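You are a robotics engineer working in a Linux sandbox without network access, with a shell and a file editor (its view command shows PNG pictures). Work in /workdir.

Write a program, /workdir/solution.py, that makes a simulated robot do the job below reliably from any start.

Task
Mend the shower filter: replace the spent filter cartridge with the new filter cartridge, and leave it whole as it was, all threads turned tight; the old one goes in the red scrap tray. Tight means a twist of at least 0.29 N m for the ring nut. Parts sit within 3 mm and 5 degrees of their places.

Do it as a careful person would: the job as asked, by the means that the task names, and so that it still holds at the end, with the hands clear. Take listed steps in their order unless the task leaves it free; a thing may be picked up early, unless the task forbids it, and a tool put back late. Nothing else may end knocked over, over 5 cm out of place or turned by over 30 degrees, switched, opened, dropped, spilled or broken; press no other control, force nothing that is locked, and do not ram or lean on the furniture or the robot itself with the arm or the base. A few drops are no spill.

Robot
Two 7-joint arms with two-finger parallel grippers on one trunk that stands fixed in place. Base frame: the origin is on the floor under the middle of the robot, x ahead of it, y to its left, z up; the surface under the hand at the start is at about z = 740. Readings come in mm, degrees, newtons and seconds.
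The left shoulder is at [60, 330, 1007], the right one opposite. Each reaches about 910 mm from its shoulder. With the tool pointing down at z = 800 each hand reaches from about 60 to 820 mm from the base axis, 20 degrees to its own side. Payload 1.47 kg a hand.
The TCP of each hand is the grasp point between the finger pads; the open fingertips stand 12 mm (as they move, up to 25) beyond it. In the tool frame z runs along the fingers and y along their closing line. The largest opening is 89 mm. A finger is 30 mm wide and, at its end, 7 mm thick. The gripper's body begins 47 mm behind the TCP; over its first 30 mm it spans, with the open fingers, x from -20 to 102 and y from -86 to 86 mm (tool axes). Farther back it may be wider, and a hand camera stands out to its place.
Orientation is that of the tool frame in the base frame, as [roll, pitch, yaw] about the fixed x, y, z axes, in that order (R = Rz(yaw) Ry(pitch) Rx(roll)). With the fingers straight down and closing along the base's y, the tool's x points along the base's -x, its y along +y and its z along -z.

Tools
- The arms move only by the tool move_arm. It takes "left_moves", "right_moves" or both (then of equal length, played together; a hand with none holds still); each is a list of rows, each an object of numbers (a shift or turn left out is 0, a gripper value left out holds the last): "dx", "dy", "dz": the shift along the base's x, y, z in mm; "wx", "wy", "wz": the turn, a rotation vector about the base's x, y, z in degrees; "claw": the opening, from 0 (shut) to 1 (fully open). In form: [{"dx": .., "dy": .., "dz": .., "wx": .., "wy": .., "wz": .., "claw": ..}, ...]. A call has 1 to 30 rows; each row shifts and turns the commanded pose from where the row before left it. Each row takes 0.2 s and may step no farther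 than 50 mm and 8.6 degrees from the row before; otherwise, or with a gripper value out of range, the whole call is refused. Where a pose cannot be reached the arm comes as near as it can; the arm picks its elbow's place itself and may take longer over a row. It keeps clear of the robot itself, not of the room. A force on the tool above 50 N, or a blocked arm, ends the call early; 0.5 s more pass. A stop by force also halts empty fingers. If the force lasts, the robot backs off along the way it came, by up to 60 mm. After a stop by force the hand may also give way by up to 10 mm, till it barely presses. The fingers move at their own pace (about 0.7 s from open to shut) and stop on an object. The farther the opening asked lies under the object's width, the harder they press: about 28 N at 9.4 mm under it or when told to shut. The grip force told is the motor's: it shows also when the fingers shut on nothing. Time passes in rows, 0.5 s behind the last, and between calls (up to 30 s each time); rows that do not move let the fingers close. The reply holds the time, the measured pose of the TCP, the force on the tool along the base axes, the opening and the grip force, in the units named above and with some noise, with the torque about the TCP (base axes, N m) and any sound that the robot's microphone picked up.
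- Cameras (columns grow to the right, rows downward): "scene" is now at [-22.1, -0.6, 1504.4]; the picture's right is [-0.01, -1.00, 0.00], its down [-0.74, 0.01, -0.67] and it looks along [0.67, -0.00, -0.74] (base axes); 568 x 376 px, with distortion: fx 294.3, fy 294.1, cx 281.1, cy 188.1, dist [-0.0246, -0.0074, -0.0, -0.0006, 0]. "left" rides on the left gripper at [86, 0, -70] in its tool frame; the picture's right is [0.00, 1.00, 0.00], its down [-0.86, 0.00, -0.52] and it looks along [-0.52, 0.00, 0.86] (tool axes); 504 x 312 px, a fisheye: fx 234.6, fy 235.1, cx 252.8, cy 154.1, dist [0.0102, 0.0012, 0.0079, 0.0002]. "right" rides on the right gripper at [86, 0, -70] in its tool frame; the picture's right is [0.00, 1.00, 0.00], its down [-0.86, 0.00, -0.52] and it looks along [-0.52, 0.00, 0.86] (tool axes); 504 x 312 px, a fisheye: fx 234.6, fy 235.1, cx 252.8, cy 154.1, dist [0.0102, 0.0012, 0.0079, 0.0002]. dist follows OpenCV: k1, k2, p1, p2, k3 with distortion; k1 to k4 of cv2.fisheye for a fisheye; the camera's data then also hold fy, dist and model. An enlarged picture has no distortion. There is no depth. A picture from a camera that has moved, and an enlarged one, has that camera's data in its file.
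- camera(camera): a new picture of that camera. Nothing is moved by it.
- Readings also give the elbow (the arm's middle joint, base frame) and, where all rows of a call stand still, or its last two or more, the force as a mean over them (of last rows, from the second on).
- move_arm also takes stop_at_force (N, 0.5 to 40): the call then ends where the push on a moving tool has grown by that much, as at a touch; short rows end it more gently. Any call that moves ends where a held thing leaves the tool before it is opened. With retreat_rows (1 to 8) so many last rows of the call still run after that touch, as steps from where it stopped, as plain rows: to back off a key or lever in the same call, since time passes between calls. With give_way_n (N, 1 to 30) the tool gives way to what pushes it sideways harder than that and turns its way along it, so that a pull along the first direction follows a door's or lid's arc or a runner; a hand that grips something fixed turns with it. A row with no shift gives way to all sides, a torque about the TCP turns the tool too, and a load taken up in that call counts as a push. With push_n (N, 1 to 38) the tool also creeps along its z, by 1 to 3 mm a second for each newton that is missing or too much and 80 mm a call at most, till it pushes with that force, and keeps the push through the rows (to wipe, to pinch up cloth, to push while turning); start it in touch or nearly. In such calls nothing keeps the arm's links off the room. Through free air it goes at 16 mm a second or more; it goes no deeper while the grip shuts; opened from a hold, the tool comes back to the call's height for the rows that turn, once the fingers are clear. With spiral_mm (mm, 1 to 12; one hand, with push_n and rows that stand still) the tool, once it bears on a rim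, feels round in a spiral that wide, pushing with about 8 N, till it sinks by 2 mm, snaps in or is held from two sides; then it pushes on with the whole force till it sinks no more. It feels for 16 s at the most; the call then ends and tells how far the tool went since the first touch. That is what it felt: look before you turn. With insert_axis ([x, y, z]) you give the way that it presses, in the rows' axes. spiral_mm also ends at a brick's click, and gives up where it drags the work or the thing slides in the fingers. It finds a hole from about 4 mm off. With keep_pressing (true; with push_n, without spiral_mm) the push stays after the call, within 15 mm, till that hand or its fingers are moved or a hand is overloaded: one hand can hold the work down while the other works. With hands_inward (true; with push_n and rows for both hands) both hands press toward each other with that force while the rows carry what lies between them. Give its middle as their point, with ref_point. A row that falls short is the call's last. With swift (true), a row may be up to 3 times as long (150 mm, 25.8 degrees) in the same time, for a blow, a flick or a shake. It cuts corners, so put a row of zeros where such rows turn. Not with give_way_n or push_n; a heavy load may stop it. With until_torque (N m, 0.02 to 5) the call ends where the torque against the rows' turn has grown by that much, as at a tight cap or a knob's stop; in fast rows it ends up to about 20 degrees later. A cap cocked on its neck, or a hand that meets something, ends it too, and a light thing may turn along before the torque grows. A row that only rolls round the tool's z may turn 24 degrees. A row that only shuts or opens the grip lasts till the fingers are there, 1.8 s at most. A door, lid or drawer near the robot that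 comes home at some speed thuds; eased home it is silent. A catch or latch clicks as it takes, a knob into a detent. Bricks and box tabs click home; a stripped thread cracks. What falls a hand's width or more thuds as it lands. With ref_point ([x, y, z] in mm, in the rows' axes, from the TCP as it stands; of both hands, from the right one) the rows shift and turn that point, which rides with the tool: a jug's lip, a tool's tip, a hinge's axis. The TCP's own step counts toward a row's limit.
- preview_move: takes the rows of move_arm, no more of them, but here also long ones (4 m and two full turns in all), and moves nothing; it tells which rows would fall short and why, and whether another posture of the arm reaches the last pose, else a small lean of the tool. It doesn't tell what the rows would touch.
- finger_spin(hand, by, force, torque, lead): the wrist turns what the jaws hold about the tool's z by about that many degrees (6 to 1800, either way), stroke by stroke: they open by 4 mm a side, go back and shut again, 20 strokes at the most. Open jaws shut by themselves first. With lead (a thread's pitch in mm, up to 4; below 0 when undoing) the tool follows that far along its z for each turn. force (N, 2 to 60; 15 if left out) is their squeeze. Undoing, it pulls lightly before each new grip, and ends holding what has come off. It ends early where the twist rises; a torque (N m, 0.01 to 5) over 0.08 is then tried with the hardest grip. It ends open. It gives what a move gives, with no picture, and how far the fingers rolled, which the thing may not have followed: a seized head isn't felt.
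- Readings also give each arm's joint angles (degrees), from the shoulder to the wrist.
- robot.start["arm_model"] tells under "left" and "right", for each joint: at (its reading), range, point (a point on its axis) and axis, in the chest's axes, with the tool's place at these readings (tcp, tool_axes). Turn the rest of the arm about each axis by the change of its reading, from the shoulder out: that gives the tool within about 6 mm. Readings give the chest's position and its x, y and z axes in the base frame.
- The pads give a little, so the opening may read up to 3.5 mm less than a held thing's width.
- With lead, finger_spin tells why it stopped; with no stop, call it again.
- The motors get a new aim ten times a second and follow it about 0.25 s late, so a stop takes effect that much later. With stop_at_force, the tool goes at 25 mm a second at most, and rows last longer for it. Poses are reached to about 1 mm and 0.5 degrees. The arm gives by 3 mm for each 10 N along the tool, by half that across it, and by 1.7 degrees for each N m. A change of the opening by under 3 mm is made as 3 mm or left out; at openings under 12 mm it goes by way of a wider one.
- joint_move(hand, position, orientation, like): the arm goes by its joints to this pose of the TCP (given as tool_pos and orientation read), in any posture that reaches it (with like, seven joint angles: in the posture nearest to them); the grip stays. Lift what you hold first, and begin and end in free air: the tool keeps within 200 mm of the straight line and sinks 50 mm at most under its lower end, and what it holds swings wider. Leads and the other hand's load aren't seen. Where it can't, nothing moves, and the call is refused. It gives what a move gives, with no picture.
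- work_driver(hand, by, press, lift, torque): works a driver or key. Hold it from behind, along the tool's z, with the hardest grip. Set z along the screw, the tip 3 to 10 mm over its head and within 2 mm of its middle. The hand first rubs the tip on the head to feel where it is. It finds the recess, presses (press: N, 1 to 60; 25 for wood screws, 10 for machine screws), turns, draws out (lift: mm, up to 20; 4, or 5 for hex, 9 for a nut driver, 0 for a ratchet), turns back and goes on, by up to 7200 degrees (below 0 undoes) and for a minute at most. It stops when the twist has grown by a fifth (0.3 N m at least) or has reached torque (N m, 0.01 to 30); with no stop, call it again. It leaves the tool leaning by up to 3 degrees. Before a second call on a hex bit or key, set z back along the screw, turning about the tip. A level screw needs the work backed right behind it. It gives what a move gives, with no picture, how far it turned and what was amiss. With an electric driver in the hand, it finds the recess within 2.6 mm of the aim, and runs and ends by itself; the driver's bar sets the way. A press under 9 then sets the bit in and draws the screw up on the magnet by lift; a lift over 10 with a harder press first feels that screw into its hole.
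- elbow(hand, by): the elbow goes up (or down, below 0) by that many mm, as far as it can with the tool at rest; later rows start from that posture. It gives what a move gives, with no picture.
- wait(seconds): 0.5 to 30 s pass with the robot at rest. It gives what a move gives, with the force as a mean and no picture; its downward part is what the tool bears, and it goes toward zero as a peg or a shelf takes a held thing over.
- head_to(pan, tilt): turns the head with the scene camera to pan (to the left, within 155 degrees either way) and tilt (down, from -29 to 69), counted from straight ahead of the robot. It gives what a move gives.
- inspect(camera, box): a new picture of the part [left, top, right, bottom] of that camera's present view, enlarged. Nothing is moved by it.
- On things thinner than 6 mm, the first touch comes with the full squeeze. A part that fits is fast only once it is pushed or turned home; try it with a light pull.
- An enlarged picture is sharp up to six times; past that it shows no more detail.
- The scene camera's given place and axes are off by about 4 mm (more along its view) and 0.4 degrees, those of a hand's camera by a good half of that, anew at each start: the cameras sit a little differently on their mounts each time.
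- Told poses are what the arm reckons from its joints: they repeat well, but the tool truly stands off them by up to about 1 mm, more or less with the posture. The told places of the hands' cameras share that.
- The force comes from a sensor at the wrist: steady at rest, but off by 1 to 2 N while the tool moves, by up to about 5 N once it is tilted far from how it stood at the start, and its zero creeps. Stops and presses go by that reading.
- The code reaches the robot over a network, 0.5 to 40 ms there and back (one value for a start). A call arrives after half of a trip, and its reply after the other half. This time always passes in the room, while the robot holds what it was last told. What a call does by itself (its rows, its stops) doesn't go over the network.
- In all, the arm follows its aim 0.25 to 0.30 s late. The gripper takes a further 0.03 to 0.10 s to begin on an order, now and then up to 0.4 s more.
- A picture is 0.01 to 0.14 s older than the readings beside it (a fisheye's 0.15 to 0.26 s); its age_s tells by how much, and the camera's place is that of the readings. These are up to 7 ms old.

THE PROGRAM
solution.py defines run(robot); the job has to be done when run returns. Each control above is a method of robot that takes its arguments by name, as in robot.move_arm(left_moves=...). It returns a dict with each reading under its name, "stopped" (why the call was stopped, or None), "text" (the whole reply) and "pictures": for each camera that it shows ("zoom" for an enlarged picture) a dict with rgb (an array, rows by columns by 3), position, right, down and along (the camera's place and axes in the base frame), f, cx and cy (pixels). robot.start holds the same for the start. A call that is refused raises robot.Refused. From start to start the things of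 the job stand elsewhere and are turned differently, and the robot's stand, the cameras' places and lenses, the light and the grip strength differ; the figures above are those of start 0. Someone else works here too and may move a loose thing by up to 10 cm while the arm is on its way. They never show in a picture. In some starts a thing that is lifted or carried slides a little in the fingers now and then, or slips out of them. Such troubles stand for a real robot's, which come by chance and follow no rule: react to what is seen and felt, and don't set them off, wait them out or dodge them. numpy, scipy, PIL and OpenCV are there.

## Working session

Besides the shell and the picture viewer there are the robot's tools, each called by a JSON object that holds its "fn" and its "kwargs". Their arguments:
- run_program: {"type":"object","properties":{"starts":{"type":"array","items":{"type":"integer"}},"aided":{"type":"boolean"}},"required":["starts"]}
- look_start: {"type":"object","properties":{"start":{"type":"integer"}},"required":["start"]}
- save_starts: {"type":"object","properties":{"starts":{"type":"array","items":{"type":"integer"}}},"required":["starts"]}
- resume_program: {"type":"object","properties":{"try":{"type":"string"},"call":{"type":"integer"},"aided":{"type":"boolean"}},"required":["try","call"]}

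Start 0 reads:
time_s: 0.0
left_tool_pos: [375.4, 111.2, 1137.5]
left_orientation: [180.0, 0.0, 180.0]
left_wrist_force: [-0.2, 0.0, 0.0]
left_ft_torque: [-0.01, -0.02, 0.0]
left_gripper_width: 89.0
left_gripper_force: 0.1
left_joint angles: [39.6, -16.7, -3.9, 106.0, -1.1, 90.6, -144.2]
left_elbow: [36.0, 353.9, 1303.0]
right_tool_pos: [340.4, -194.1, 1124.2]
right_orientation: [-180.0, 0.0, 180.0]
right_wrist_force: [-0.1, 0.1, 0.0]
right_ft_torque: [-0.01, -0.01, 0.0]
right_gripper_width: 89.0
right_gripper_force: 0.0
right_joint angles: [63.7, -35.5, -24.8, 119.0, -14.1, 93.8, -137.8]
right_elbow: [22.1, -457.1, 1273.0]
chest position: [-0.1, 0.1, 1007.0]
chest axes: [[1.0, 0.0004, 0.0], [-0.0004, 1.0, 0.0], [0.0, 0.0, 1.0]]
head pan, tilt: [-0.4, 47.7]
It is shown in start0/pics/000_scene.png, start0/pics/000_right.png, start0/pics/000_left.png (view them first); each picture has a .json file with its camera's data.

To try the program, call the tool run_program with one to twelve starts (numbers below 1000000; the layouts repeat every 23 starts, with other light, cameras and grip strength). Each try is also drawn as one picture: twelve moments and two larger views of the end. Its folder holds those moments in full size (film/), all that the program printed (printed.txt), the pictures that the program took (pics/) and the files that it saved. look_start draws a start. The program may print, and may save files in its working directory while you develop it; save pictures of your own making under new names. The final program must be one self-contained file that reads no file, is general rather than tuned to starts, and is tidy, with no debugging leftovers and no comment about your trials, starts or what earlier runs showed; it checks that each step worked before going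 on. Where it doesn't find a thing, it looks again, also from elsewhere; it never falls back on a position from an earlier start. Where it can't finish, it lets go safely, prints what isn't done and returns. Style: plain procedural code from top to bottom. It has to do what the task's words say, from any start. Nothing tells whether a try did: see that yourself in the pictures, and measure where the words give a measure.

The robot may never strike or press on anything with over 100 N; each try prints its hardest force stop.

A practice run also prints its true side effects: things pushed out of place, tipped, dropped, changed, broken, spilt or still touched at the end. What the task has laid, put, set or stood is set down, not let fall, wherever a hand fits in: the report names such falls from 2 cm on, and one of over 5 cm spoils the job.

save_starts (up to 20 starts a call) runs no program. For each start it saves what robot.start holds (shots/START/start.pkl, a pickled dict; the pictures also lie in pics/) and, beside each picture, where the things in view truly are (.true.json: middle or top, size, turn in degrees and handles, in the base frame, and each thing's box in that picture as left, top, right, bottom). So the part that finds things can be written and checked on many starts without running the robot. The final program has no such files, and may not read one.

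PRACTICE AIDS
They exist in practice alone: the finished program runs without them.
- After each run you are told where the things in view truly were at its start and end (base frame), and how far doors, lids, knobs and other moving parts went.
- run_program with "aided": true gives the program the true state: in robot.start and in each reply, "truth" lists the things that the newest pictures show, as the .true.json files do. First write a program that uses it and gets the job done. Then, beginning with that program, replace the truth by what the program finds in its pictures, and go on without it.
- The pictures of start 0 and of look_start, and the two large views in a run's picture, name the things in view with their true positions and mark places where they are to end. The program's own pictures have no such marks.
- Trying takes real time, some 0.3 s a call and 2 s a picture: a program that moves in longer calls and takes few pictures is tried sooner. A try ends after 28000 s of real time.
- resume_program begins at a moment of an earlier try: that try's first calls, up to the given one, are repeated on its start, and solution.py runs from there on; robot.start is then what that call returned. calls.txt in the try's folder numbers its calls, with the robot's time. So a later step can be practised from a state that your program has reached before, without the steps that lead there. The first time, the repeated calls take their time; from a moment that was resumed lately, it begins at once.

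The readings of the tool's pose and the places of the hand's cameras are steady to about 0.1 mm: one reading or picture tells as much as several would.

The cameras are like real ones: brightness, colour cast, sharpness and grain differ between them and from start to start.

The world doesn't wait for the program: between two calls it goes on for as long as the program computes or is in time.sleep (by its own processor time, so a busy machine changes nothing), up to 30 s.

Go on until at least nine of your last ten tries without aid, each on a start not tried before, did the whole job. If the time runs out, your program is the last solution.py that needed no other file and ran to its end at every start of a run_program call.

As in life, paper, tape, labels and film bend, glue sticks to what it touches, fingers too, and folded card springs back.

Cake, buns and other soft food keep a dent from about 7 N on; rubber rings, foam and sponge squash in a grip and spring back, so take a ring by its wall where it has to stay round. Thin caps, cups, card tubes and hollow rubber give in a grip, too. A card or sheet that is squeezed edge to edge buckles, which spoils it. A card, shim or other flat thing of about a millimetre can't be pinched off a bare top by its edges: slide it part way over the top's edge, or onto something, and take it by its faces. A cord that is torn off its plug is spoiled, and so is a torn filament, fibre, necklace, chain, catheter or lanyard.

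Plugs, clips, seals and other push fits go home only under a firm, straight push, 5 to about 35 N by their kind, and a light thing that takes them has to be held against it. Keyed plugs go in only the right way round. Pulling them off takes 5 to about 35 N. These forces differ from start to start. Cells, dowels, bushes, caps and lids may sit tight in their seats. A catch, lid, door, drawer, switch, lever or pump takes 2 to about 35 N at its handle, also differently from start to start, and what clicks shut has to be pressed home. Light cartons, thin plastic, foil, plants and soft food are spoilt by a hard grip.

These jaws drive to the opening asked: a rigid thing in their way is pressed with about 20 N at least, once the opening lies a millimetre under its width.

```bash
cd /workdir; ls -laR . | head -50; cat start0/pics/*.json; nproc; python3 -V; pip list 2>/dev/null
```

```text
.:
total 16
drwxr-xr-x  4 agent agent 4096 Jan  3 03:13 .
drwxr-xr-x 22 root  root  4096 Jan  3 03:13 ..
drwxr-xr-x  2 agent agent 4096 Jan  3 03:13 pics
drwxr-xr-x  3 agent agent 4096 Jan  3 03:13 start0

./pics:
total 8
drwxr-xr-x 2 agent agent 4096 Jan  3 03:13 .
drwxr-xr-x 4 agent agent 4096 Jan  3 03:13 ..

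./start0:
total 12
drwxr-xr-x 3 agent agent 4096 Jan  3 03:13 .
drwxr-xr-x 4 agent agent 4096 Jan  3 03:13 ..
drwxr-xr-x 2 agent agent 4096 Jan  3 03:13 pics

./start0/pics:
total 744
drwxr-xr-x 2 agent agent   4096 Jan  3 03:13 .
drwxr-xr-x 3 agent agent   4096 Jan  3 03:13 ..
-rw-r--r-- 1 agent agent    270 Jan  1  1970 000_left.json
-rw-r--r-- 1 agent agent 215449 Jan  1  1970 000_left.png
-rw-r--r-- 1 agent agent    266 Jan  1  1970 000_right.json
-rw-r--r-- 1 agent agent 217716 Jan  1  1970 000_right.png
-rw-r--r-- 1 agent agent    271 Jan  1  1970 000_scene.json
-rw-r--r-- 1 agent agent 302655 Jan  1  1970 000_scene.png
{"position": [290.5, 111.7, 1209.2], "right": [0.0003, 1.0, -0.0004], "down": [0.8565, -0.0001, 0.5161], "along": [0.5161, -0.0005, -0.8565], "f": 234.6, "cx": 252.8, "cy": 154.1, "fy": 235.1, "dist": [0.0102, 0.0012, 0.0079, 0.0002], "model": "fisheye", "age_s": 0.199}{"position": [255.1, -194.1, 1193.9], "right": [-0.0002, 1.0, 0.0002], "down": [0.8567, 0.0, 0.5159], "along": [0.5159, 0.0003, -0.8567], "f": 234.6, "cx": 252.8, "cy": 154.1, "fy": 235.1, "dist": [0.0102, 0.0012, 0.0079, 0.0002], "model": "fisheye", "age_s": 0.167}{"position": [-22.1, -0.6, 1504.4], "right": [-0.0072, -1.0, 0.0], "down": [-0.7394, 0.0053, -0.6732], "along": [0.6732, -0.0048, -0.7394], "f": 294.3, "cx": 281.1, "cy": 188.1, "fy": 294.1, "dist": [-0.0246, -0.0074, -0.0, -0.0006, 0], "model": "radial", "age_s": 0.018}2
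Python 3.13.15
```

View /workdir/start0/pics/000_scene.png

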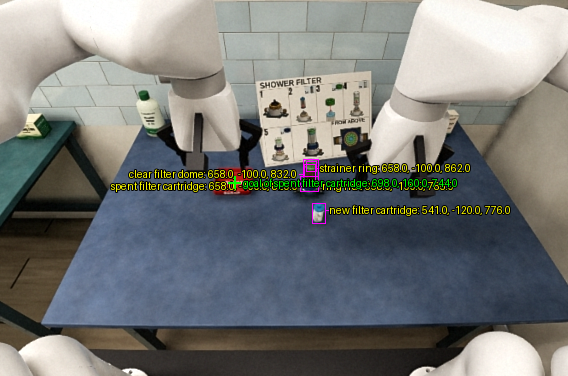

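View /workdir/start0/pics/000_right.png

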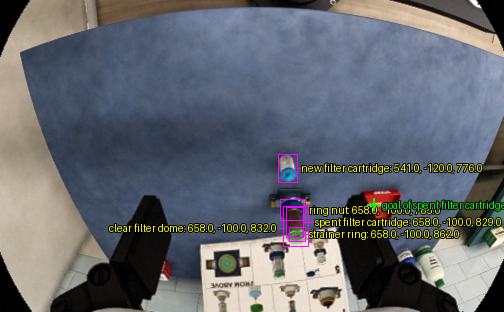

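View /workdir/start0/pics/000_left.png

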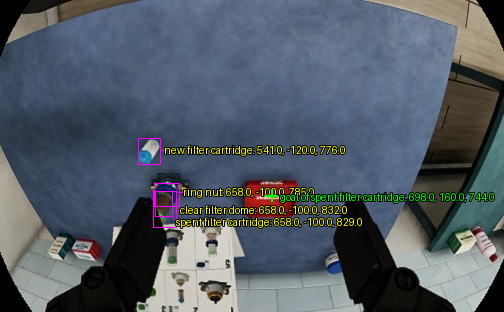

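{"fn": "save_starts", "kwargs": {"starts": [0,1,2,3,4,5,6,7,8,9,10,11,12,13,14,15,16,17,18,19]}}

```text
shots/0: start.pkl, pics/000_scene.true.json, pics/000_right.true.json, pics/000_left.true.json
shots/1: start.pkl, pics/000_scene.true.json, pics/000_right.true.json, pics/000_left.true.json
shots/2: start.pkl, pics/000_scene.true.json, pics/000_right.true.json, pics/000_left.true.json
shots/3: start.pkl, pics/000_scene.true.json, pics/000_right.true.json, pics/000_left.true.json
shots/4: start.pkl, pics/000_scene.true.json, pics/000_right.true.json, pics/000_left.true.json
shots/5: start.pkl, pics/000_scene.true.json, pics/000_right.true.json, pics/000_left.true.json
shots/6: start.pkl, pics/000_scene.true.json, pics/000_right.true.json, pics/000_left.true.json
shots/7: start.pkl, pics/000_scene.true.json, pics/000_right.true.json, pics/000_left.true.json
shots/8: start.pkl, pics/000_scene.true.json, pics/000_right.true.json, pics/000_left.true.json
shots/9: start.pkl, pics/000_scene.true.json, pics/000_right.true.json, pics/000_left.true.json
shots/10: start.pkl, pics/000_scene.true.json, pics/000_right.true.json, pics/000_left.true.json
shots/11: start.pkl, pics/000_scene.true.json, pics/000_right.true.json, pics/000_left.true.json
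shots/12: start.pkl, pics/000_scene.true.json, pics/000_right.true.json, pics/000_left.true.json
shots/13: start.pkl, pics/000_scene.true.json, pics/000_right.true.json, pics/000_left.true.json
shots/14: start.pkl, pics/000_scene.true.json, pics/000_right.true.json, pics/000_left.true.json
shots/15: start.pkl, pics/000_scene.true.json, pics/000_right.true.json, pics/000_left.true.json
shots/16: start.pkl, pics/000_scene.true.json, pics/000_right.true.json, pics/000_left.true.json
shots/17: start.pkl, pics/000_scene.true.json, pics/000_right.true.json, pics/000_left.true.json
shots/18: start.pkl, pics/000_scene.true.json, pics/000_right.true.json, pics/000_left.true.json
shots/19: start.pkl, pics/000_scene.true.json, pics/000_right.true.json, pics/000_left.true.json
```

{"fn": "save_starts", "kwargs": {"starts": [20,21,22]}}

```text
shots/20: start.pkl, pics/000_scene.true.json, pics/000_right.true.json, pics/000_left.true.json
shots/21: start.pkl, pics/000_scene.true.json, pics/000_right.true.json, pics/000_left.true.json
shots/22: start.pkl, pics/000_scene.true.json, pics/000_right.true.json, pics/000_left.true.json
```

```bash
cd /workdir; ls -R shots/0; cat shots/0/pics/000_scene.true.json; echo; python3 -c "
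import pickle
s=pickle.load(open('shots/0/start.pkl','rb'))
for k,v in s.items():
    if k=='pictures':
        for c,p in v.items(): print(c,{a:(b if a!='rgb' else b.shape) for a,b in p.items()})
    else: print(k,repr(v))
"; python3 -c "import cv2,scipy,numpy,PIL;print(cv2.__version__,scipy.__version__,numpy.__version__,PIL.__version__)"; python3 -c "import matplotlib"; free -g
```

```text
shots/0:
pics
start.pkl

shots/0/pics:
000_left.json
000_left.png
000_left.true.json
000_right.json
000_right.png
000_right.true.json
000_scene.json
000_scene.png
000_scene.true.json
{"time_s": 0.0, "things": [{"name": "new filter cartridge", "centre": [541.0, -120.0, 776.0], "size": [32.0, 32.0, 72.0], "yaw": -98.0, "tilt": 0, "foot_top_z": [740.0, 812.0], "box": [312, 203, 325, 223]}, {"name": "strainer ring", "centre": [658.0, -100.0, 862.0], "size": [33.0, 33.0, 14.0], "yaw": -90.0, "tilt": 0, "foot_top_z": [855.0, 869.0], "box": [306, 161, 316, 171]}, {"name": "clear filter dome", "centre": [658.0, -100.0, 832.0], "size": [49.0, 49.0, 93.0], "yaw": -90.0, "tilt": 0, "foot_top_z": [786.0, 879.0], "box": [303, 159, 318, 186]}, {"name": "ring nut", "centre": [658.0, -100.0, 785.0], "size": [58.0, 58.0, 18.0], "yaw": -90.0, "tilt": 0, "foot_top_z": [776.0, 794.0], "box": [300, 176, 318, 191]}, {"name": "spent filter cartridge", "centre": [658.0, -100.0, 829.0], "size": [32.0, 32.0, 72.0], "yaw": -90.0, "tilt": 0, "foot_top_z": [793.0, 865.0], "box": [304, 164, 315, 185]}, {"name": "scrap", "top": [698.0, 160.0, 744.0], "size": [124.0, 104.0], "yaw": -90.0}]}
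stopped None
text 'time_s: 0.0\nleft_tool_pos: [375.4, 111.2, 1137.5]\nleft_orientation: [180.0, 0.0, 180.0]\nleft_wrist_force: [-0.2, 0.0, 0.0]\nleft_ft_torque: [-0.01, -0.02, 0.0]\nleft_gripper_width: 89.0\nleft_gripper_force: 0.1\nleft_joint angles: [39.6, -16.7, -3.9, 106.0, -1.1, 90.6, -144.2]\nleft_elbow: [36.0, 353.9, 1303.0]\nright_tool_pos: [340.4, -194.1, 1124.2]\nright_orientation: [-180.0, 0.0, 180.0]\nright_wrist_force: [-0.1, 0.1, 0.0]\nright_ft_torque: [-0.01, -0.01, 0.0]\nright_gripper_width: 89.0\nright_gripper_force: 0.0\nright_joint angles: [63.7, -35.5, -24.8, 119.0, -14.1, 93.8, -137.8]\nright_elbow: [22.1, -457.1, 1273.0]\nchest position: [-0.1, 0.1, 1007.0]\nchest axes: [[1.0, 0.0004, 0.0], [-0.0004, 1.0, 0.0], [0.0, 0.0, 1.0]]\nhead pan, tilt: [-0.4, 47.7]'
time_s 0.0
left_tool_pos [375.4, 111.2, 1137.5]
left_orientation [180.0, 0.0, 180.0]
left_wrist_force [-0.2, 0.0, 0.0]
left_ft_torque [-0.01, -0.02, 0.0]
left_gripper_width 89.0
left_gripper_force 0.1
left_joint angles [39.6, -16.7, -3.9, 106.0, -1.1, 90.6, -144.2]
left_elbow [36.0, 353.9, 1303.0]
right_tool_pos [340.4, -194.1, 1124.2]
right_orientation [-180.0, 0.0, 180.0]
right_wrist_force [-0.1, 0.1, 0.0]
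right_ft_torque [-0.01, -0.01, 0.0]
right_gripper_width 89.0
right_gripper_force 0.0
right_joint angles [63.7, -35.5, -24.8, 119.0, -14.1, 93.8, -137.8]
right_elbow [22.1, -457.1, 1273.0]
chest position [-0.1, 0.1, 1007.0]
chest axes [[1.0, 0.0004, 0.0], [-0.0004, 1.0, 0.0], [0.0, 0.0, 1.0]]
head pan, tilt [-0.4, 47.7]
scene {'position': array([-2.2100e+01, -6.0000e-01,  1.5044e+03]), 'right': array([-0.0072, -1.    ,  0.    ]), 'down': array([-0.7394,  0.0053, -0.6732]), 'along': array([ 0.6732, -0.0048, -0.7394]), 'f': 294.3, 'cx': 281.1, 'cy': 188.1, 'fy': 294.1, 'dist': array([-0.0246, -0.0074, -0.    , -0.0006,  0.    ]), 'model': 'radial', 'age_s': 0.018, 'rgb': (376, 568, 3)}
right {'position': array([ 255.1, -194.1, 1193.9]), 'right': array([-2.e-04,  1.e+00,  2.e-04]), 'down': array([0.8567, 0.    , 0.5159]), 'along': array([ 5.159e-01,  3.000e-04, -8.567e-01]), 'f': 234.6, 'cx': 252.8, 'cy': 154.1, 'fy': 235.1, 'dist': array([0.0102, 0.0012, 0.0079, 0.0002]), 'model': 'fisheye', 'age_s': 0.167, 'rgb': (312, 504, 3)}
left {'position': array([ 290.5,  111.7, 1209.2]), 'right': array([ 3.e-04,  1.e+00, -4.e-04]), 'down': array([ 8.565e-01, -1.000e-04,  5.161e-01]), 'along': array([ 5.161e-01, -5.000e-04, -8.565e-01]), 'f': 234.6, 'cx': 252.8, 'cy': 154.1, 'fy': 235.1, 'dist': array([0.0102, 0.0012, 0.0079, 0.0002]), 'model': 'fisheye', 'age_s': 0.199, 'rgb': (312, 504, 3)}
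arm_model {'left': {'at': [39.57, -16.71, -3.86, 106.0, -1.1, 90.64, -144.16], 'range': [[-175.0, 175.0], [-116.0, 118.0], [-175.0, 175.0], [-3.0, 181.0], [-175.0, 175.0], [-95.0, 178.0], [-175.0, 175.0]], 'point': [[60.0, 330.0, 0.0], [60.0, 330.0, 0.0], [-4.9, 383.7, 280.6], [36.0, 354.4, 295.7], [313.7, 155.6, 377.2], [313.7, 155.6, 377.2], [375.3, 111.0, 280.2]], 'axis': [[0.0, 0.0, -1.0], [0.637, 0.7709, 0.0], [0.2216, -0.1831, -0.9578], [0.5859, 0.8102, -0.0193], [-0.8104, 0.5858, -0.0117], [0.5858, 0.8105, -0.0001], [-0.0004, 0.0005, 1.0]], 'slides': [False, False, False, False, False, False, False], 'tcp': [375.4, 110.9, 130.4], 'tool_axes': [[-1.0, 0.0003, -0.0004], [0.0003, 1.0, -0.0005], [0.0004, -0.0005, -1.0]]}, 'right': {'at': [63.72, -35.46, -24.75, 118.97, -14.09, 93.81, -137.83], 'range': [[-175.0, 175.0], [-116.0, 118.0], [-175.0, 175.0], [-3.0, 181.0], [-175.0, 175.0], [-95.0, 178.0], [-175.0, 175.0]], 'point': [[60.0, -330.0, 0.0], [60.0, -330.0, 0.0], [-15.3, -482.4, 238.6], [21.6, -457.3, 266.3], [283.8, -245.2, 364.1], [283.8, -245.2, 364.1], [340.1, -194.2, 267.1]], 'axis': [[0.0, 0.0, 1.0], [-0.8967, 0.4427, 0.0], [-0.2568, -0.5202, 0.8145], [-0.6633, 0.7078, 0.2429], [0.7393, 0.67, 0.0665], [-0.6715, 0.741, 0.0001], [-0.0001, 0.0, -1.0]], 'slides': [False, False, False, False, False, False, False], 'tcp': [340.1, -194.2, 117.3], 'tool_axes': [[-1.0, -0.0003, 0.0001], [-0.0003, 1.0, 0.0], [-0.0001, 0.0, -1.0]]}}
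4.12.0 1.16.1 2.3.5 12.3.0
               total        used        free      shared  buff/cache   available
Mem:               3           0           3           0           0           3
Swap:              0           0           0Traceback (most recent call last):
  File "<string>", line 1, in <module>
    import matplotlib
ModuleNotFoundError: No module named 'matplotlib'
```

```bash
cd /workdir; python3 -c "
import json,pickle
for i in range(23):
    t=json.load(open(f'shots/{i}/pics/000_scene.true.json'))['things']
    s=pickle.load(open(f'shots/{i}/start.pkl','rb'))
    print(i, s['left_tool_pos'], s['right_tool_pos'], s['chest position'], s['head pan, tilt'])
    for x in t: print('   ',x['name'],x.get('centre',x.get('top')),x['size'],x['yaw'],x.get('foot_top_z'))
"
python3 -c "
import cv2,numpy as np
ims=[cv2.imread(f'/workdir/shots/{i}/pics/000_scene.png') for i in range(12)]
cv2.imwrite('/workdir/m0.png',np.vstack([np.hstack(ims[i*3:i*3+3]) for i in range(4)]))
ims=[cv2.imread(f'/workdir/shots/{i%23}/pics/000_scene.png') for i in range(12,24)]
cv2.imwrite('/workdir/m1.png',np.vstack([np.hstack(ims[i*3:i*3+3]) for i in range(4)]))
"
```

```text
0 [375.4, 111.2, 1137.5] [340.4, -194.1, 1124.2] [-0.1, 0.1, 1007.0] [-0.4, 47.7]
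    new filter cartridge [541.0, -120.0, 776.0] [32.0, 32.0, 72.0] -98.0 [740.0, 812.0]
    strainer ring [658.0, -100.0, 862.0] [33.0, 33.0, 14.0] -90.0 [855.0, 869.0]
    clear filter dome [658.0, -100.0, 832.0] [49.0, 49.0, 93.0] -90.0 [786.0, 879.0]
    ring nut [658.0, -100.0, 785.0] [58.0, 58.0, 18.0] -90.0 [776.0, 794.0]
    spent filter cartridge [658.0, -100.0, 829.0] [32.0, 32.0, 72.0] -90.0 [793.0, 865.0]
    scrap [698.0, 160.0, 744.0] [124.0, 104.0] -90.0 None
1 [373.0, 118.9, 1099.4] [363.2, -146.3, 1096.6] [-0.2, 0.0, 1007.1] [0.5, 47.4]
    new filter cartridge [584.0, -243.0, 776.0] [32.0, 32.0, 72.0] -133.0 [740.0, 812.0]
    strainer ring [658.0, -50.0, 862.0] [33.0, 33.0, 14.0] -90.0 [855.0, 869.0]
    clear filter dome [658.0, -50.0, 832.0] [49.0, 49.0, 93.0] -90.0 [786.0, 879.0]
    ring nut [658.0, -50.0, 785.0] [58.0, 58.0, 18.0] -90.0 [776.0, 794.0]
    spent filter cartridge [658.0, -50.0, 829.0] [32.0, 32.0, 72.0] -90.0 [793.0, 865.0]
    scrap [698.0, 210.0, 744.0] [124.0, 104.0] -90.0 None
2 [407.1, 219.6, 1054.7] [386.5, -66.4, 1139.4] [-0.0, 0.0, 1007.0] [12.4, 45.3]
    new filter cartridge [683.0, -28.0, 776.0] [32.0, 32.0, 72.0] -20.0 [740.0, 812.0]
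    strainer ring [708.0, 100.0, 862.0] [33.0, 33.0, 14.0] -90.0 [855.0, 869.0]
    clear filter dome [708.0, 100.0, 832.0] [49.0, 49.0, 93.0] -90.0 [786.0, 879.0]
    ring nut [708.0, 100.0, 785.0] [58.0, 58.0, 18.0] -90.0 [776.0, 794.0]
    spent filter cartridge [708.0, 100.0, 829.0] [32.0, 32.0, 72.0] -90.0 [793.0, 865.0]
    scrap [748.0, 360.0, 744.0] [124.0, 104.0] -90.0 None
3 [384.4, 72.9, 1089.4] [339.7, -195.0, 1117.4] [0.1, -0.0, 1006.9] [-4.6, 45.9]
    new filter cartridge [694.0, -258.0, 776.0] [32.0, 32.0, 72.0] -10.0 [740.0, 812.0]
    strainer ring [658.0, -100.0, 862.0] [33.0, 33.0, 14.0] -90.0 [855.0, 869.0]
    clear filter dome [658.0, -100.0, 832.0] [49.0, 49.0, 93.0] -90.0 [786.0, 879.0]
    ring nut [658.0, -100.0, 785.0] [58.0, 58.0, 18.0] -90.0 [776.0, 794.0]
    spent filter cartridge [658.0, -100.0, 829.0] [32.0, 32.0, 72.0] -90.0 [793.0, 865.0]
    scrap [698.0, 160.0, 744.0] [124.0, 104.0] -90.0 None
4 [395.4, 240.4, 1065.6] [386.0, -66.1, 1148.3] [-0.0, 0.0, 1007.1] [10.9, 45.2]
    new filter cartridge [753.0, -70.0, 776.0] [32.0, 32.0, 72.0] 124.0 [740.0, 812.0]
    strainer ring [658.0, 100.0, 862.0] [33.0, 33.0, 14.0] -90.0 [855.0, 869.0]
    clear filter dome [658.0, 100.0, 832.0] [49.0, 49.0, 93.0] -90.0 [786.0, 879.0]
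    ring nut [658.0, 100.0, 785.0] [58.0, 58.0, 18.0] -90.0 [776.0, 794.0]
    spent filter cartridge [658.0, 100.0, 829.0] [32.0, 32.0, 72.0] -90.0 [793.0, 865.0]
    scrap [698.0, 360.0, 744.0] [124.0, 104.0] -90.0 None
5 [438.2, 233.5, 1060.2] [355.5, -165.2, 1116.3] [-0.0, -0.1, 1006.8] [6.1, 47.5]
    new filter cartridge [619.0, -207.0, 776.0] [32.0, 32.0, 72.0] -156.0 [740.0, 812.0]
    strainer ring [658.0, 0.0, 862.0] [33.0, 33.0, 14.0] -90.0 [855.0, 869.0]
    clear filter dome [658.0, 0.0, 832.0] [49.0, 49.0, 93.0] -90.0 [786.0, 879.0]
    ring nut [658.0, 0.0, 785.0] [58.0, 58.0, 18.0] -90.0 [776.0, 794.0]
    spent filter cartridge [658.0, 0.0, 829.0] [32.0, 32.0, 72.0] -90.0 [793.0, 865.0]
    scrap [698.0, 260.0, 744.0] [124.0, 104.0] -90.0 None
    red scrap tray [698.0, 260.0, 752.0] [130.0, 110.0, 25.0] -90.0 [740.0, 765.0]
6 [410.8, 212.2, 1070.7] [375.2, -112.0, 1149.0] [-0.0, -0.1, 1007.0] [9.6, 48.3]
    new filter cartridge [548.0, -92.0, 776.0] [32.0, 32.0, 72.0] 82.0 [740.0, 812.0]
    strainer ring [658.0, 100.0, 862.0] [33.0, 33.0, 14.0] -90.0 [855.0, 869.0]
    clear filter dome [658.0, 100.0, 832.0] [49.0, 49.0, 93.0] -90.0 [786.0, 879.0]
    ring nut [658.0, 100.0, 785.0] [58.0, 58.0, 18.0] -90.0 [776.0, 794.0]
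    spent filter cartridge [658.0, 100.0, 829.0] [32.0, 32.0, 72.0] -90.0 [793.0, 865.0]
    scrap [698.0, 360.0, 744.0] [124.0, 104.0] -90.0 None
7 [375.3, 112.1, 1116.8] [350.5, -175.1, 1113.5] [-0.1, -0.0, 1006.9] [6.6, 38.4]
    new filter cartridge [820.0, -86.0, 776.0] [32.0, 32.0, 72.0] -18.0 [740.0, 812.0]
    strainer ring [708.0, -150.0, 862.0] [33.0, 33.0, 14.0] -90.0 [855.0, 869.0]
    clear filter dome [708.0, -150.0, 832.0] [49.0, 49.0, 93.0] -90.0 [786.0, 879.0]
    ring nut [708.0, -150.0, 785.0] [58.0, 58.0, 18.0] -90.0 [776.0, 794.0]
    spent filter cartridge [708.0, -150.0, 829.0] [32.0, 32.0, 72.0] -90.0 [793.0, 865.0]
    scrap [748.0, 110.0, 744.0] [124.0, 104.0] -90.0 None
8 [378.0, 265.6, 1110.7] [384.7, -73.9, 1056.5] [-0.0, 0.1, 1007.0] [15.7, 45.4]
    new filter cartridge [737.0, -18.0, 776.0] [32.0, 32.0, 72.0] 3.0 [740.0, 812.0]
    strainer ring [658.0, 100.0, 862.0] [33.0, 33.0, 14.0] -90.0 [855.0, 869.0]
    clear filter dome [658.0, 100.0, 832.0] [49.0, 49.0, 93.0] -90.0 [786.0, 879.0]
    ring nut [658.0, 100.0, 785.0] [58.0, 58.0, 18.0] -90.0 [776.0, 794.0]
    spent filter cartridge [658.0, 100.0, 829.0] [32.0, 32.0, 72.0] -90.0 [793.0, 865.0]
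    scrap [698.0, 360.0, 744.0] [124.0, 104.0] -90.0 None
9 [349.4, 304.1, 1113.9] [378.8, -99.6, 1128.4] [-0.3, -0.1, 1006.9] [13.2, 43.7]
    new filter cartridge [687.0, 209.0, 776.0] [32.0, 32.0, 72.0] -121.0 [740.0, 812.0]
    strainer ring [708.0, 100.0, 862.0] [33.0, 33.0, 14.0] -90.0 [855.0, 869.0]
    clear filter dome [708.0, 100.0, 832.0] [49.0, 49.0, 93.0] -90.0 [786.0, 879.0]
    ring nut [708.0, 100.0, 785.0] [58.0, 58.0, 18.0] -90.0 [776.0, 794.0]
    spent filter cartridge [708.0, 100.0, 829.0] [32.0, 32.0, 72.0] -90.0 [793.0, 865.0]
    scrap [748.0, 360.0, 744.0] [124.0, 104.0] -90.0 None
10 [373.1, 119.4, 1082.5] [344.8, -186.3, 1117.5] [0.1, 0.1, 1006.8] [2.8, 48.2]
    new filter cartridge [587.0, -195.0, 776.0] [32.0, 32.0, 72.0] 10.0 [740.0, 812.0]
    strainer ring [658.0, -100.0, 862.0] [33.0, 33.0, 14.0] -90.0 [855.0, 869.0]
    clear filter dome [658.0, -100.0, 832.0] [49.0, 49.0, 93.0] -90.0 [786.0, 879.0]
    ring nut [658.0, -100.0, 785.0] [58.0, 58.0, 18.0] -90.0 [776.0, 794.0]
    spent filter cartridge [658.0, -100.0, 829.0] [32.0, 32.0, 72.0] -90.0 [793.0, 865.0]
    scrap [698.0, 160.0, 744.0] [124.0, 104.0] -90.0 None
11 [373.8, 272.8, 1099.4] [387.4, -57.4, 1077.4] [0.1, 0.2, 1007.0] [20.1, 49.4]
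    new filter cartridge [560.0, 57.0, 776.0] [32.0, 32.0, 72.0] 28.0 [740.0, 812.0]
    strainer ring [658.0, 100.0, 862.0] [33.0, 33.0, 14.0] -90.0 [855.0, 869.0]
    clear filter dome [658.0, 100.0, 832.0] [49.0, 49.0, 93.0] -90.0 [786.0, 879.0]
    ring nut [658.0, 100.0, 785.0] [58.0, 58.0, 18.0] -90.0 [776.0, 794.0]
    spent filter cartridge [658.0, 100.0, 829.0] [32.0, 32.0, 72.0] -90.0 [793.0, 865.0]
    scrap [698.0, 360.0, 744.0] [124.0, 104.0] -90.0 None
12 [378.4, 98.4, 1116.7] [420.0, -195.0, 1061.8] [0.1, -0.0, 1006.9] [2.9, 45.3]
    new filter cartridge [749.0, -31.0, 776.0] [32.0, 32.0, 72.0] -149.0 [740.0, 812.0]
    strainer ring [658.0, -100.0, 862.0] [33.0, 33.0, 14.0] -90.0 [855.0, 869.0]
    clear filter dome [658.0, -100.0, 832.0] [49.0, 49.0, 93.0] -90.0 [786.0, 879.0]
    ring nut [658.0, -100.0, 785.0] [58.0, 58.0, 18.0] -90.0 [776.0, 794.0]
    spent filter cartridge [658.0, -100.0, 829.0] [32.0, 32.0, 72.0] -90.0 [793.0, 865.0]
    scrap [698.0, 160.0, 744.0] [124.0, 104.0] -90.0 None
13 [353.0, 169.4, 1141.3] [431.8, -168.0, 1062.2] [0.1, -0.0, 1007.1] [3.9, 46.4]
    new filter cartridge [623.0, -231.0, 776.0] [32.0, 32.0, 72.0] 154.0 [740.0, 812.0]
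    strainer ring [658.0, 0.0, 862.0] [33.0, 33.0, 14.0] -90.0 [855.0, 869.0]
    clear filter dome [658.0, 0.0, 832.0] [49.0, 49.0, 93.0] -90.0 [786.0, 879.0]
    ring nut [658.0, 0.0, 785.0] [58.0, 58.0, 18.0] -90.0 [776.0, 794.0]
    spent filter cartridge [658.0, 0.0, 829.0] [32.0, 32.0, 72.0] -90.0 [793.0, 865.0]
    scrap [698.0, 260.0, 744.0] [124.0, 104.0] -90.0 None
14 [372.2, 120.8, 1069.6] [389.1, -250.3, 1054.0] [0.1, 0.2, 1007.1] [-5.6, 45.9]
    new filter cartridge [571.0, -159.0, 776.0] [32.0, 32.0, 72.0] 0.0 [740.0, 812.0]
    strainer ring [708.0, -150.0, 862.0] [33.0, 33.0, 14.0] -90.0 [855.0, 869.0]
    clear filter dome [708.0, -150.0, 832.0] [49.0, 49.0, 93.0] -90.0 [786.0, 879.0]
    ring nut [708.0, -150.0, 785.0] [58.0, 58.0, 18.0] -90.0 [776.0, 794.0]
    spent filter cartridge [708.0, -150.0, 829.0] [32.0, 32.0, 72.0] -90.0 [793.0, 865.0]
    scrap [748.0, 110.0, 744.0] [124.0, 104.0] -90.0 None
15 [401.8, 229.7, 1095.4] [382.2, -86.8, 1095.0] [-0.0, 0.0, 1007.0] [4.6, 47.9]
    new filter cartridge [537.0, 53.0, 776.0] [32.0, 32.0, 72.0] -108.0 [740.0, 812.0]
    strainer ring [658.0, 0.0, 862.0] [33.0, 33.0, 14.0] -90.0 [855.0, 869.0]
    clear filter dome [658.0, 0.0, 832.0] [49.0, 49.0, 93.0] -90.0 [786.0, 879.0]
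    ring nut [658.0, 0.0, 785.0] [58.0, 58.0, 18.0] -90.0 [776.0, 794.0]
    spent filter cartridge [658.0, 0.0, 829.0] [32.0, 32.0, 72.0] -90.0 [793.0, 865.0]
    scrap [698.0, 260.0, 744.0] [124.0, 104.0] -90.0 None
16 [364.2, 142.6, 1143.1] [360.9, -151.1, 1113.9] [-0.1, 0.1, 1006.8] [3.6, 46.2]
    new filter cartridge [625.0, -160.0, 776.0] [32.0, 32.0, 72.0] 124.0 [740.0, 812.0]
    strainer ring [658.0, 0.0, 862.0] [33.0, 33.0, 14.0] -90.0 [855.0, 869.0]
    clear filter dome [658.0, 0.0, 832.0] [49.0, 49.0, 93.0] -90.0 [786.0, 879.0]
    ring nut [658.0, 0.0, 785.0] [58.0, 58.0, 18.0] -90.0 [776.0, 794.0]
    spent filter cartridge [658.0, 0.0, 829.0] [32.0, 32.0, 72.0] -90.0 [793.0, 865.0]
    scrap [698.0, 260.0, 744.0] [124.0, 104.0] -90.0 None
17 [438.8, 146.2, 1053.4] [372.1, -122.7, 1081.4] [0.0, -0.2, 1007.0] [-1.6, 45.7]
    new filter cartridge [731.0, -230.0, 776.0] [32.0, 32.0, 72.0] -162.0 [740.0, 812.0]
    strainer ring [658.0, 0.0, 862.0] [33.0, 33.0, 14.0] -90.0 [855.0, 869.0]
    clear filter dome [658.0, 0.0, 832.0] [49.0, 49.0, 93.0] -90.0 [786.0, 879.0]
    ring nut [658.0, 0.0, 785.0] [58.0, 58.0, 18.0] -90.0 [776.0, 794.0]
    spent filter cartridge [658.0, 0.0, 829.0] [32.0, 32.0, 72.0] -90.0 [793.0, 865.0]
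    scrap [698.0, 260.0, 744.0] [124.0, 104.0] -90.0 None
    red scrap tray [698.0, 260.0, 752.0] [130.0, 110.0, 25.0] -90.0 [740.0, 765.0]
18 [345.3, 183.0, 1148.8] [490.7, -120.2, 1042.6] [-0.2, -0.2, 1007.1] [12.9, 45.0]
    new filter cartridge [718.0, -63.0, 776.0] [32.0, 32.0, 72.0] -156.0 [740.0, 812.0]
    strainer ring [658.0, 100.0, 862.0] [33.0, 33.0, 14.0] -90.0 [855.0, 869.0]
    clear filter dome [658.0, 100.0, 832.0] [49.0, 49.0, 93.0] -90.0 [786.0, 879.0]
    ring nut [658.0, 100.0, 785.0] [58.0, 58.0, 18.0] -90.0 [776.0, 794.0]
    spent filter cartridge [658.0, 100.0, 829.0] [32.0, 32.0, 72.0] -90.0 [793.0, 865.0]
    scrap [698.0, 360.0, 744.0] [124.0, 104.0] -90.0 None
19 [434.3, 158.5, 1066.1] [331.8, -207.4, 1125.2] [0.2, -0.0, 1007.0] [-2.2, 45.2]
    new filter cartridge [736.0, -369.0, 776.0] [32.0, 32.0, 72.0] 14.0 [740.0, 812.0]
    strainer ring [658.0, -100.0, 862.0] [33.0, 33.0, 14.0] -90.0 [855.0, 869.0]
    clear filter dome [658.0, -100.0, 832.0] [49.0, 49.0, 93.0] -90.0 [786.0, 879.0]
    ring nut [658.0, -100.0, 785.0] [58.0, 58.0, 18.0] -90.0 [776.0, 794.0]
    spent filter cartridge [658.0, -100.0, 829.0] [32.0, 32.0, 72.0] -90.0 [793.0, 865.0]
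    scrap [698.0, 160.0, 744.0] [124.0, 104.0] -90.0 None
    red scrap tray [698.0, 160.0, 752.0] [130.0, 110.0, 25.0] -90.0 [740.0, 765.0]
20 [381.8, 89.0, 1116.1] [384.3, -257.5, 1097.7] [-0.2, -0.1, 1007.1] [-1.8, 46.3]
    new filter cartridge [602.0, -205.0, 776.0] [32.0, 32.0, 72.0] -46.0 [740.0, 812.0]
    strainer ring [658.0, -100.0, 862.0] [33.0, 33.0, 14.0] -90.0 [855.0, 869.0]
    clear filter dome [658.0, -100.0, 832.0] [49.0, 49.0, 93.0] -90.0 [786.0, 879.0]
    ring nut [658.0, -100.0, 785.0] [58.0, 58.0, 18.0] -90.0 [776.0, 794.0]
    spent filter cartridge [658.0, -100.0, 829.0] [32.0, 32.0, 72.0] -90.0 [793.0, 865.0]
    scrap [698.0, 160.0, 744.0] [124.0, 104.0] -90.0 None
21 [359.2, 157.2, 1141.8] [453.4, -93.0, 1046.1] [0.0, -0.2, 1007.1] [7.3, 45.8]
    new filter cartridge [622.0, -81.0, 776.0] [32.0, 32.0, 72.0] 140.0 [740.0, 812.0]
    strainer ring [658.0, 50.0, 862.0] [33.0, 33.0, 14.0] -90.0 [855.0, 869.0]
    clear filter dome [658.0, 50.0, 832.0] [49.0, 49.0, 93.0] -90.0 [786.0, 879.0]
    ring nut [658.0, 50.0, 785.0] [58.0, 58.0, 18.0] -90.0 [776.0, 794.0]
    spent filter cartridge [658.0, 50.0, 829.0] [32.0, 32.0, 72.0] -90.0 [793.0, 865.0]
    scrap [698.0, 310.0, 744.0] [124.0, 104.0] -90.0 None
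22 [383.4, 79.6, 1144.2] [379.5, -265.6, 1132.4] [-0.0, 0.1, 1006.9] [2.8, 46.3]
    new filter cartridge [662.0, -220.0, 776.0] [32.0, 32.0, 72.0] 126.0 [740.0, 812.0]
    strainer ring [658.0, -100.0, 862.0] [33.0, 33.0, 14.0] -90.0 [855.0, 869.0]
    clear filter dome [658.0, -100.0, 832.0] [49.0, 49.0, 93.0] -90.0 [786.0, 879.0]
    ring nut [658.0, -100.0, 785.0] [58.0, 58.0, 18.0] -90.0 [776.0, 794.0]
    spent filter cartridge [658.0, -100.0, 829.0] [32.0, 32.0, 72.0] -90.0 [793.0, 865.0]
    scrap [698.0, 160.0, 744.0] [124.0, 104.0] -90.0 None
```

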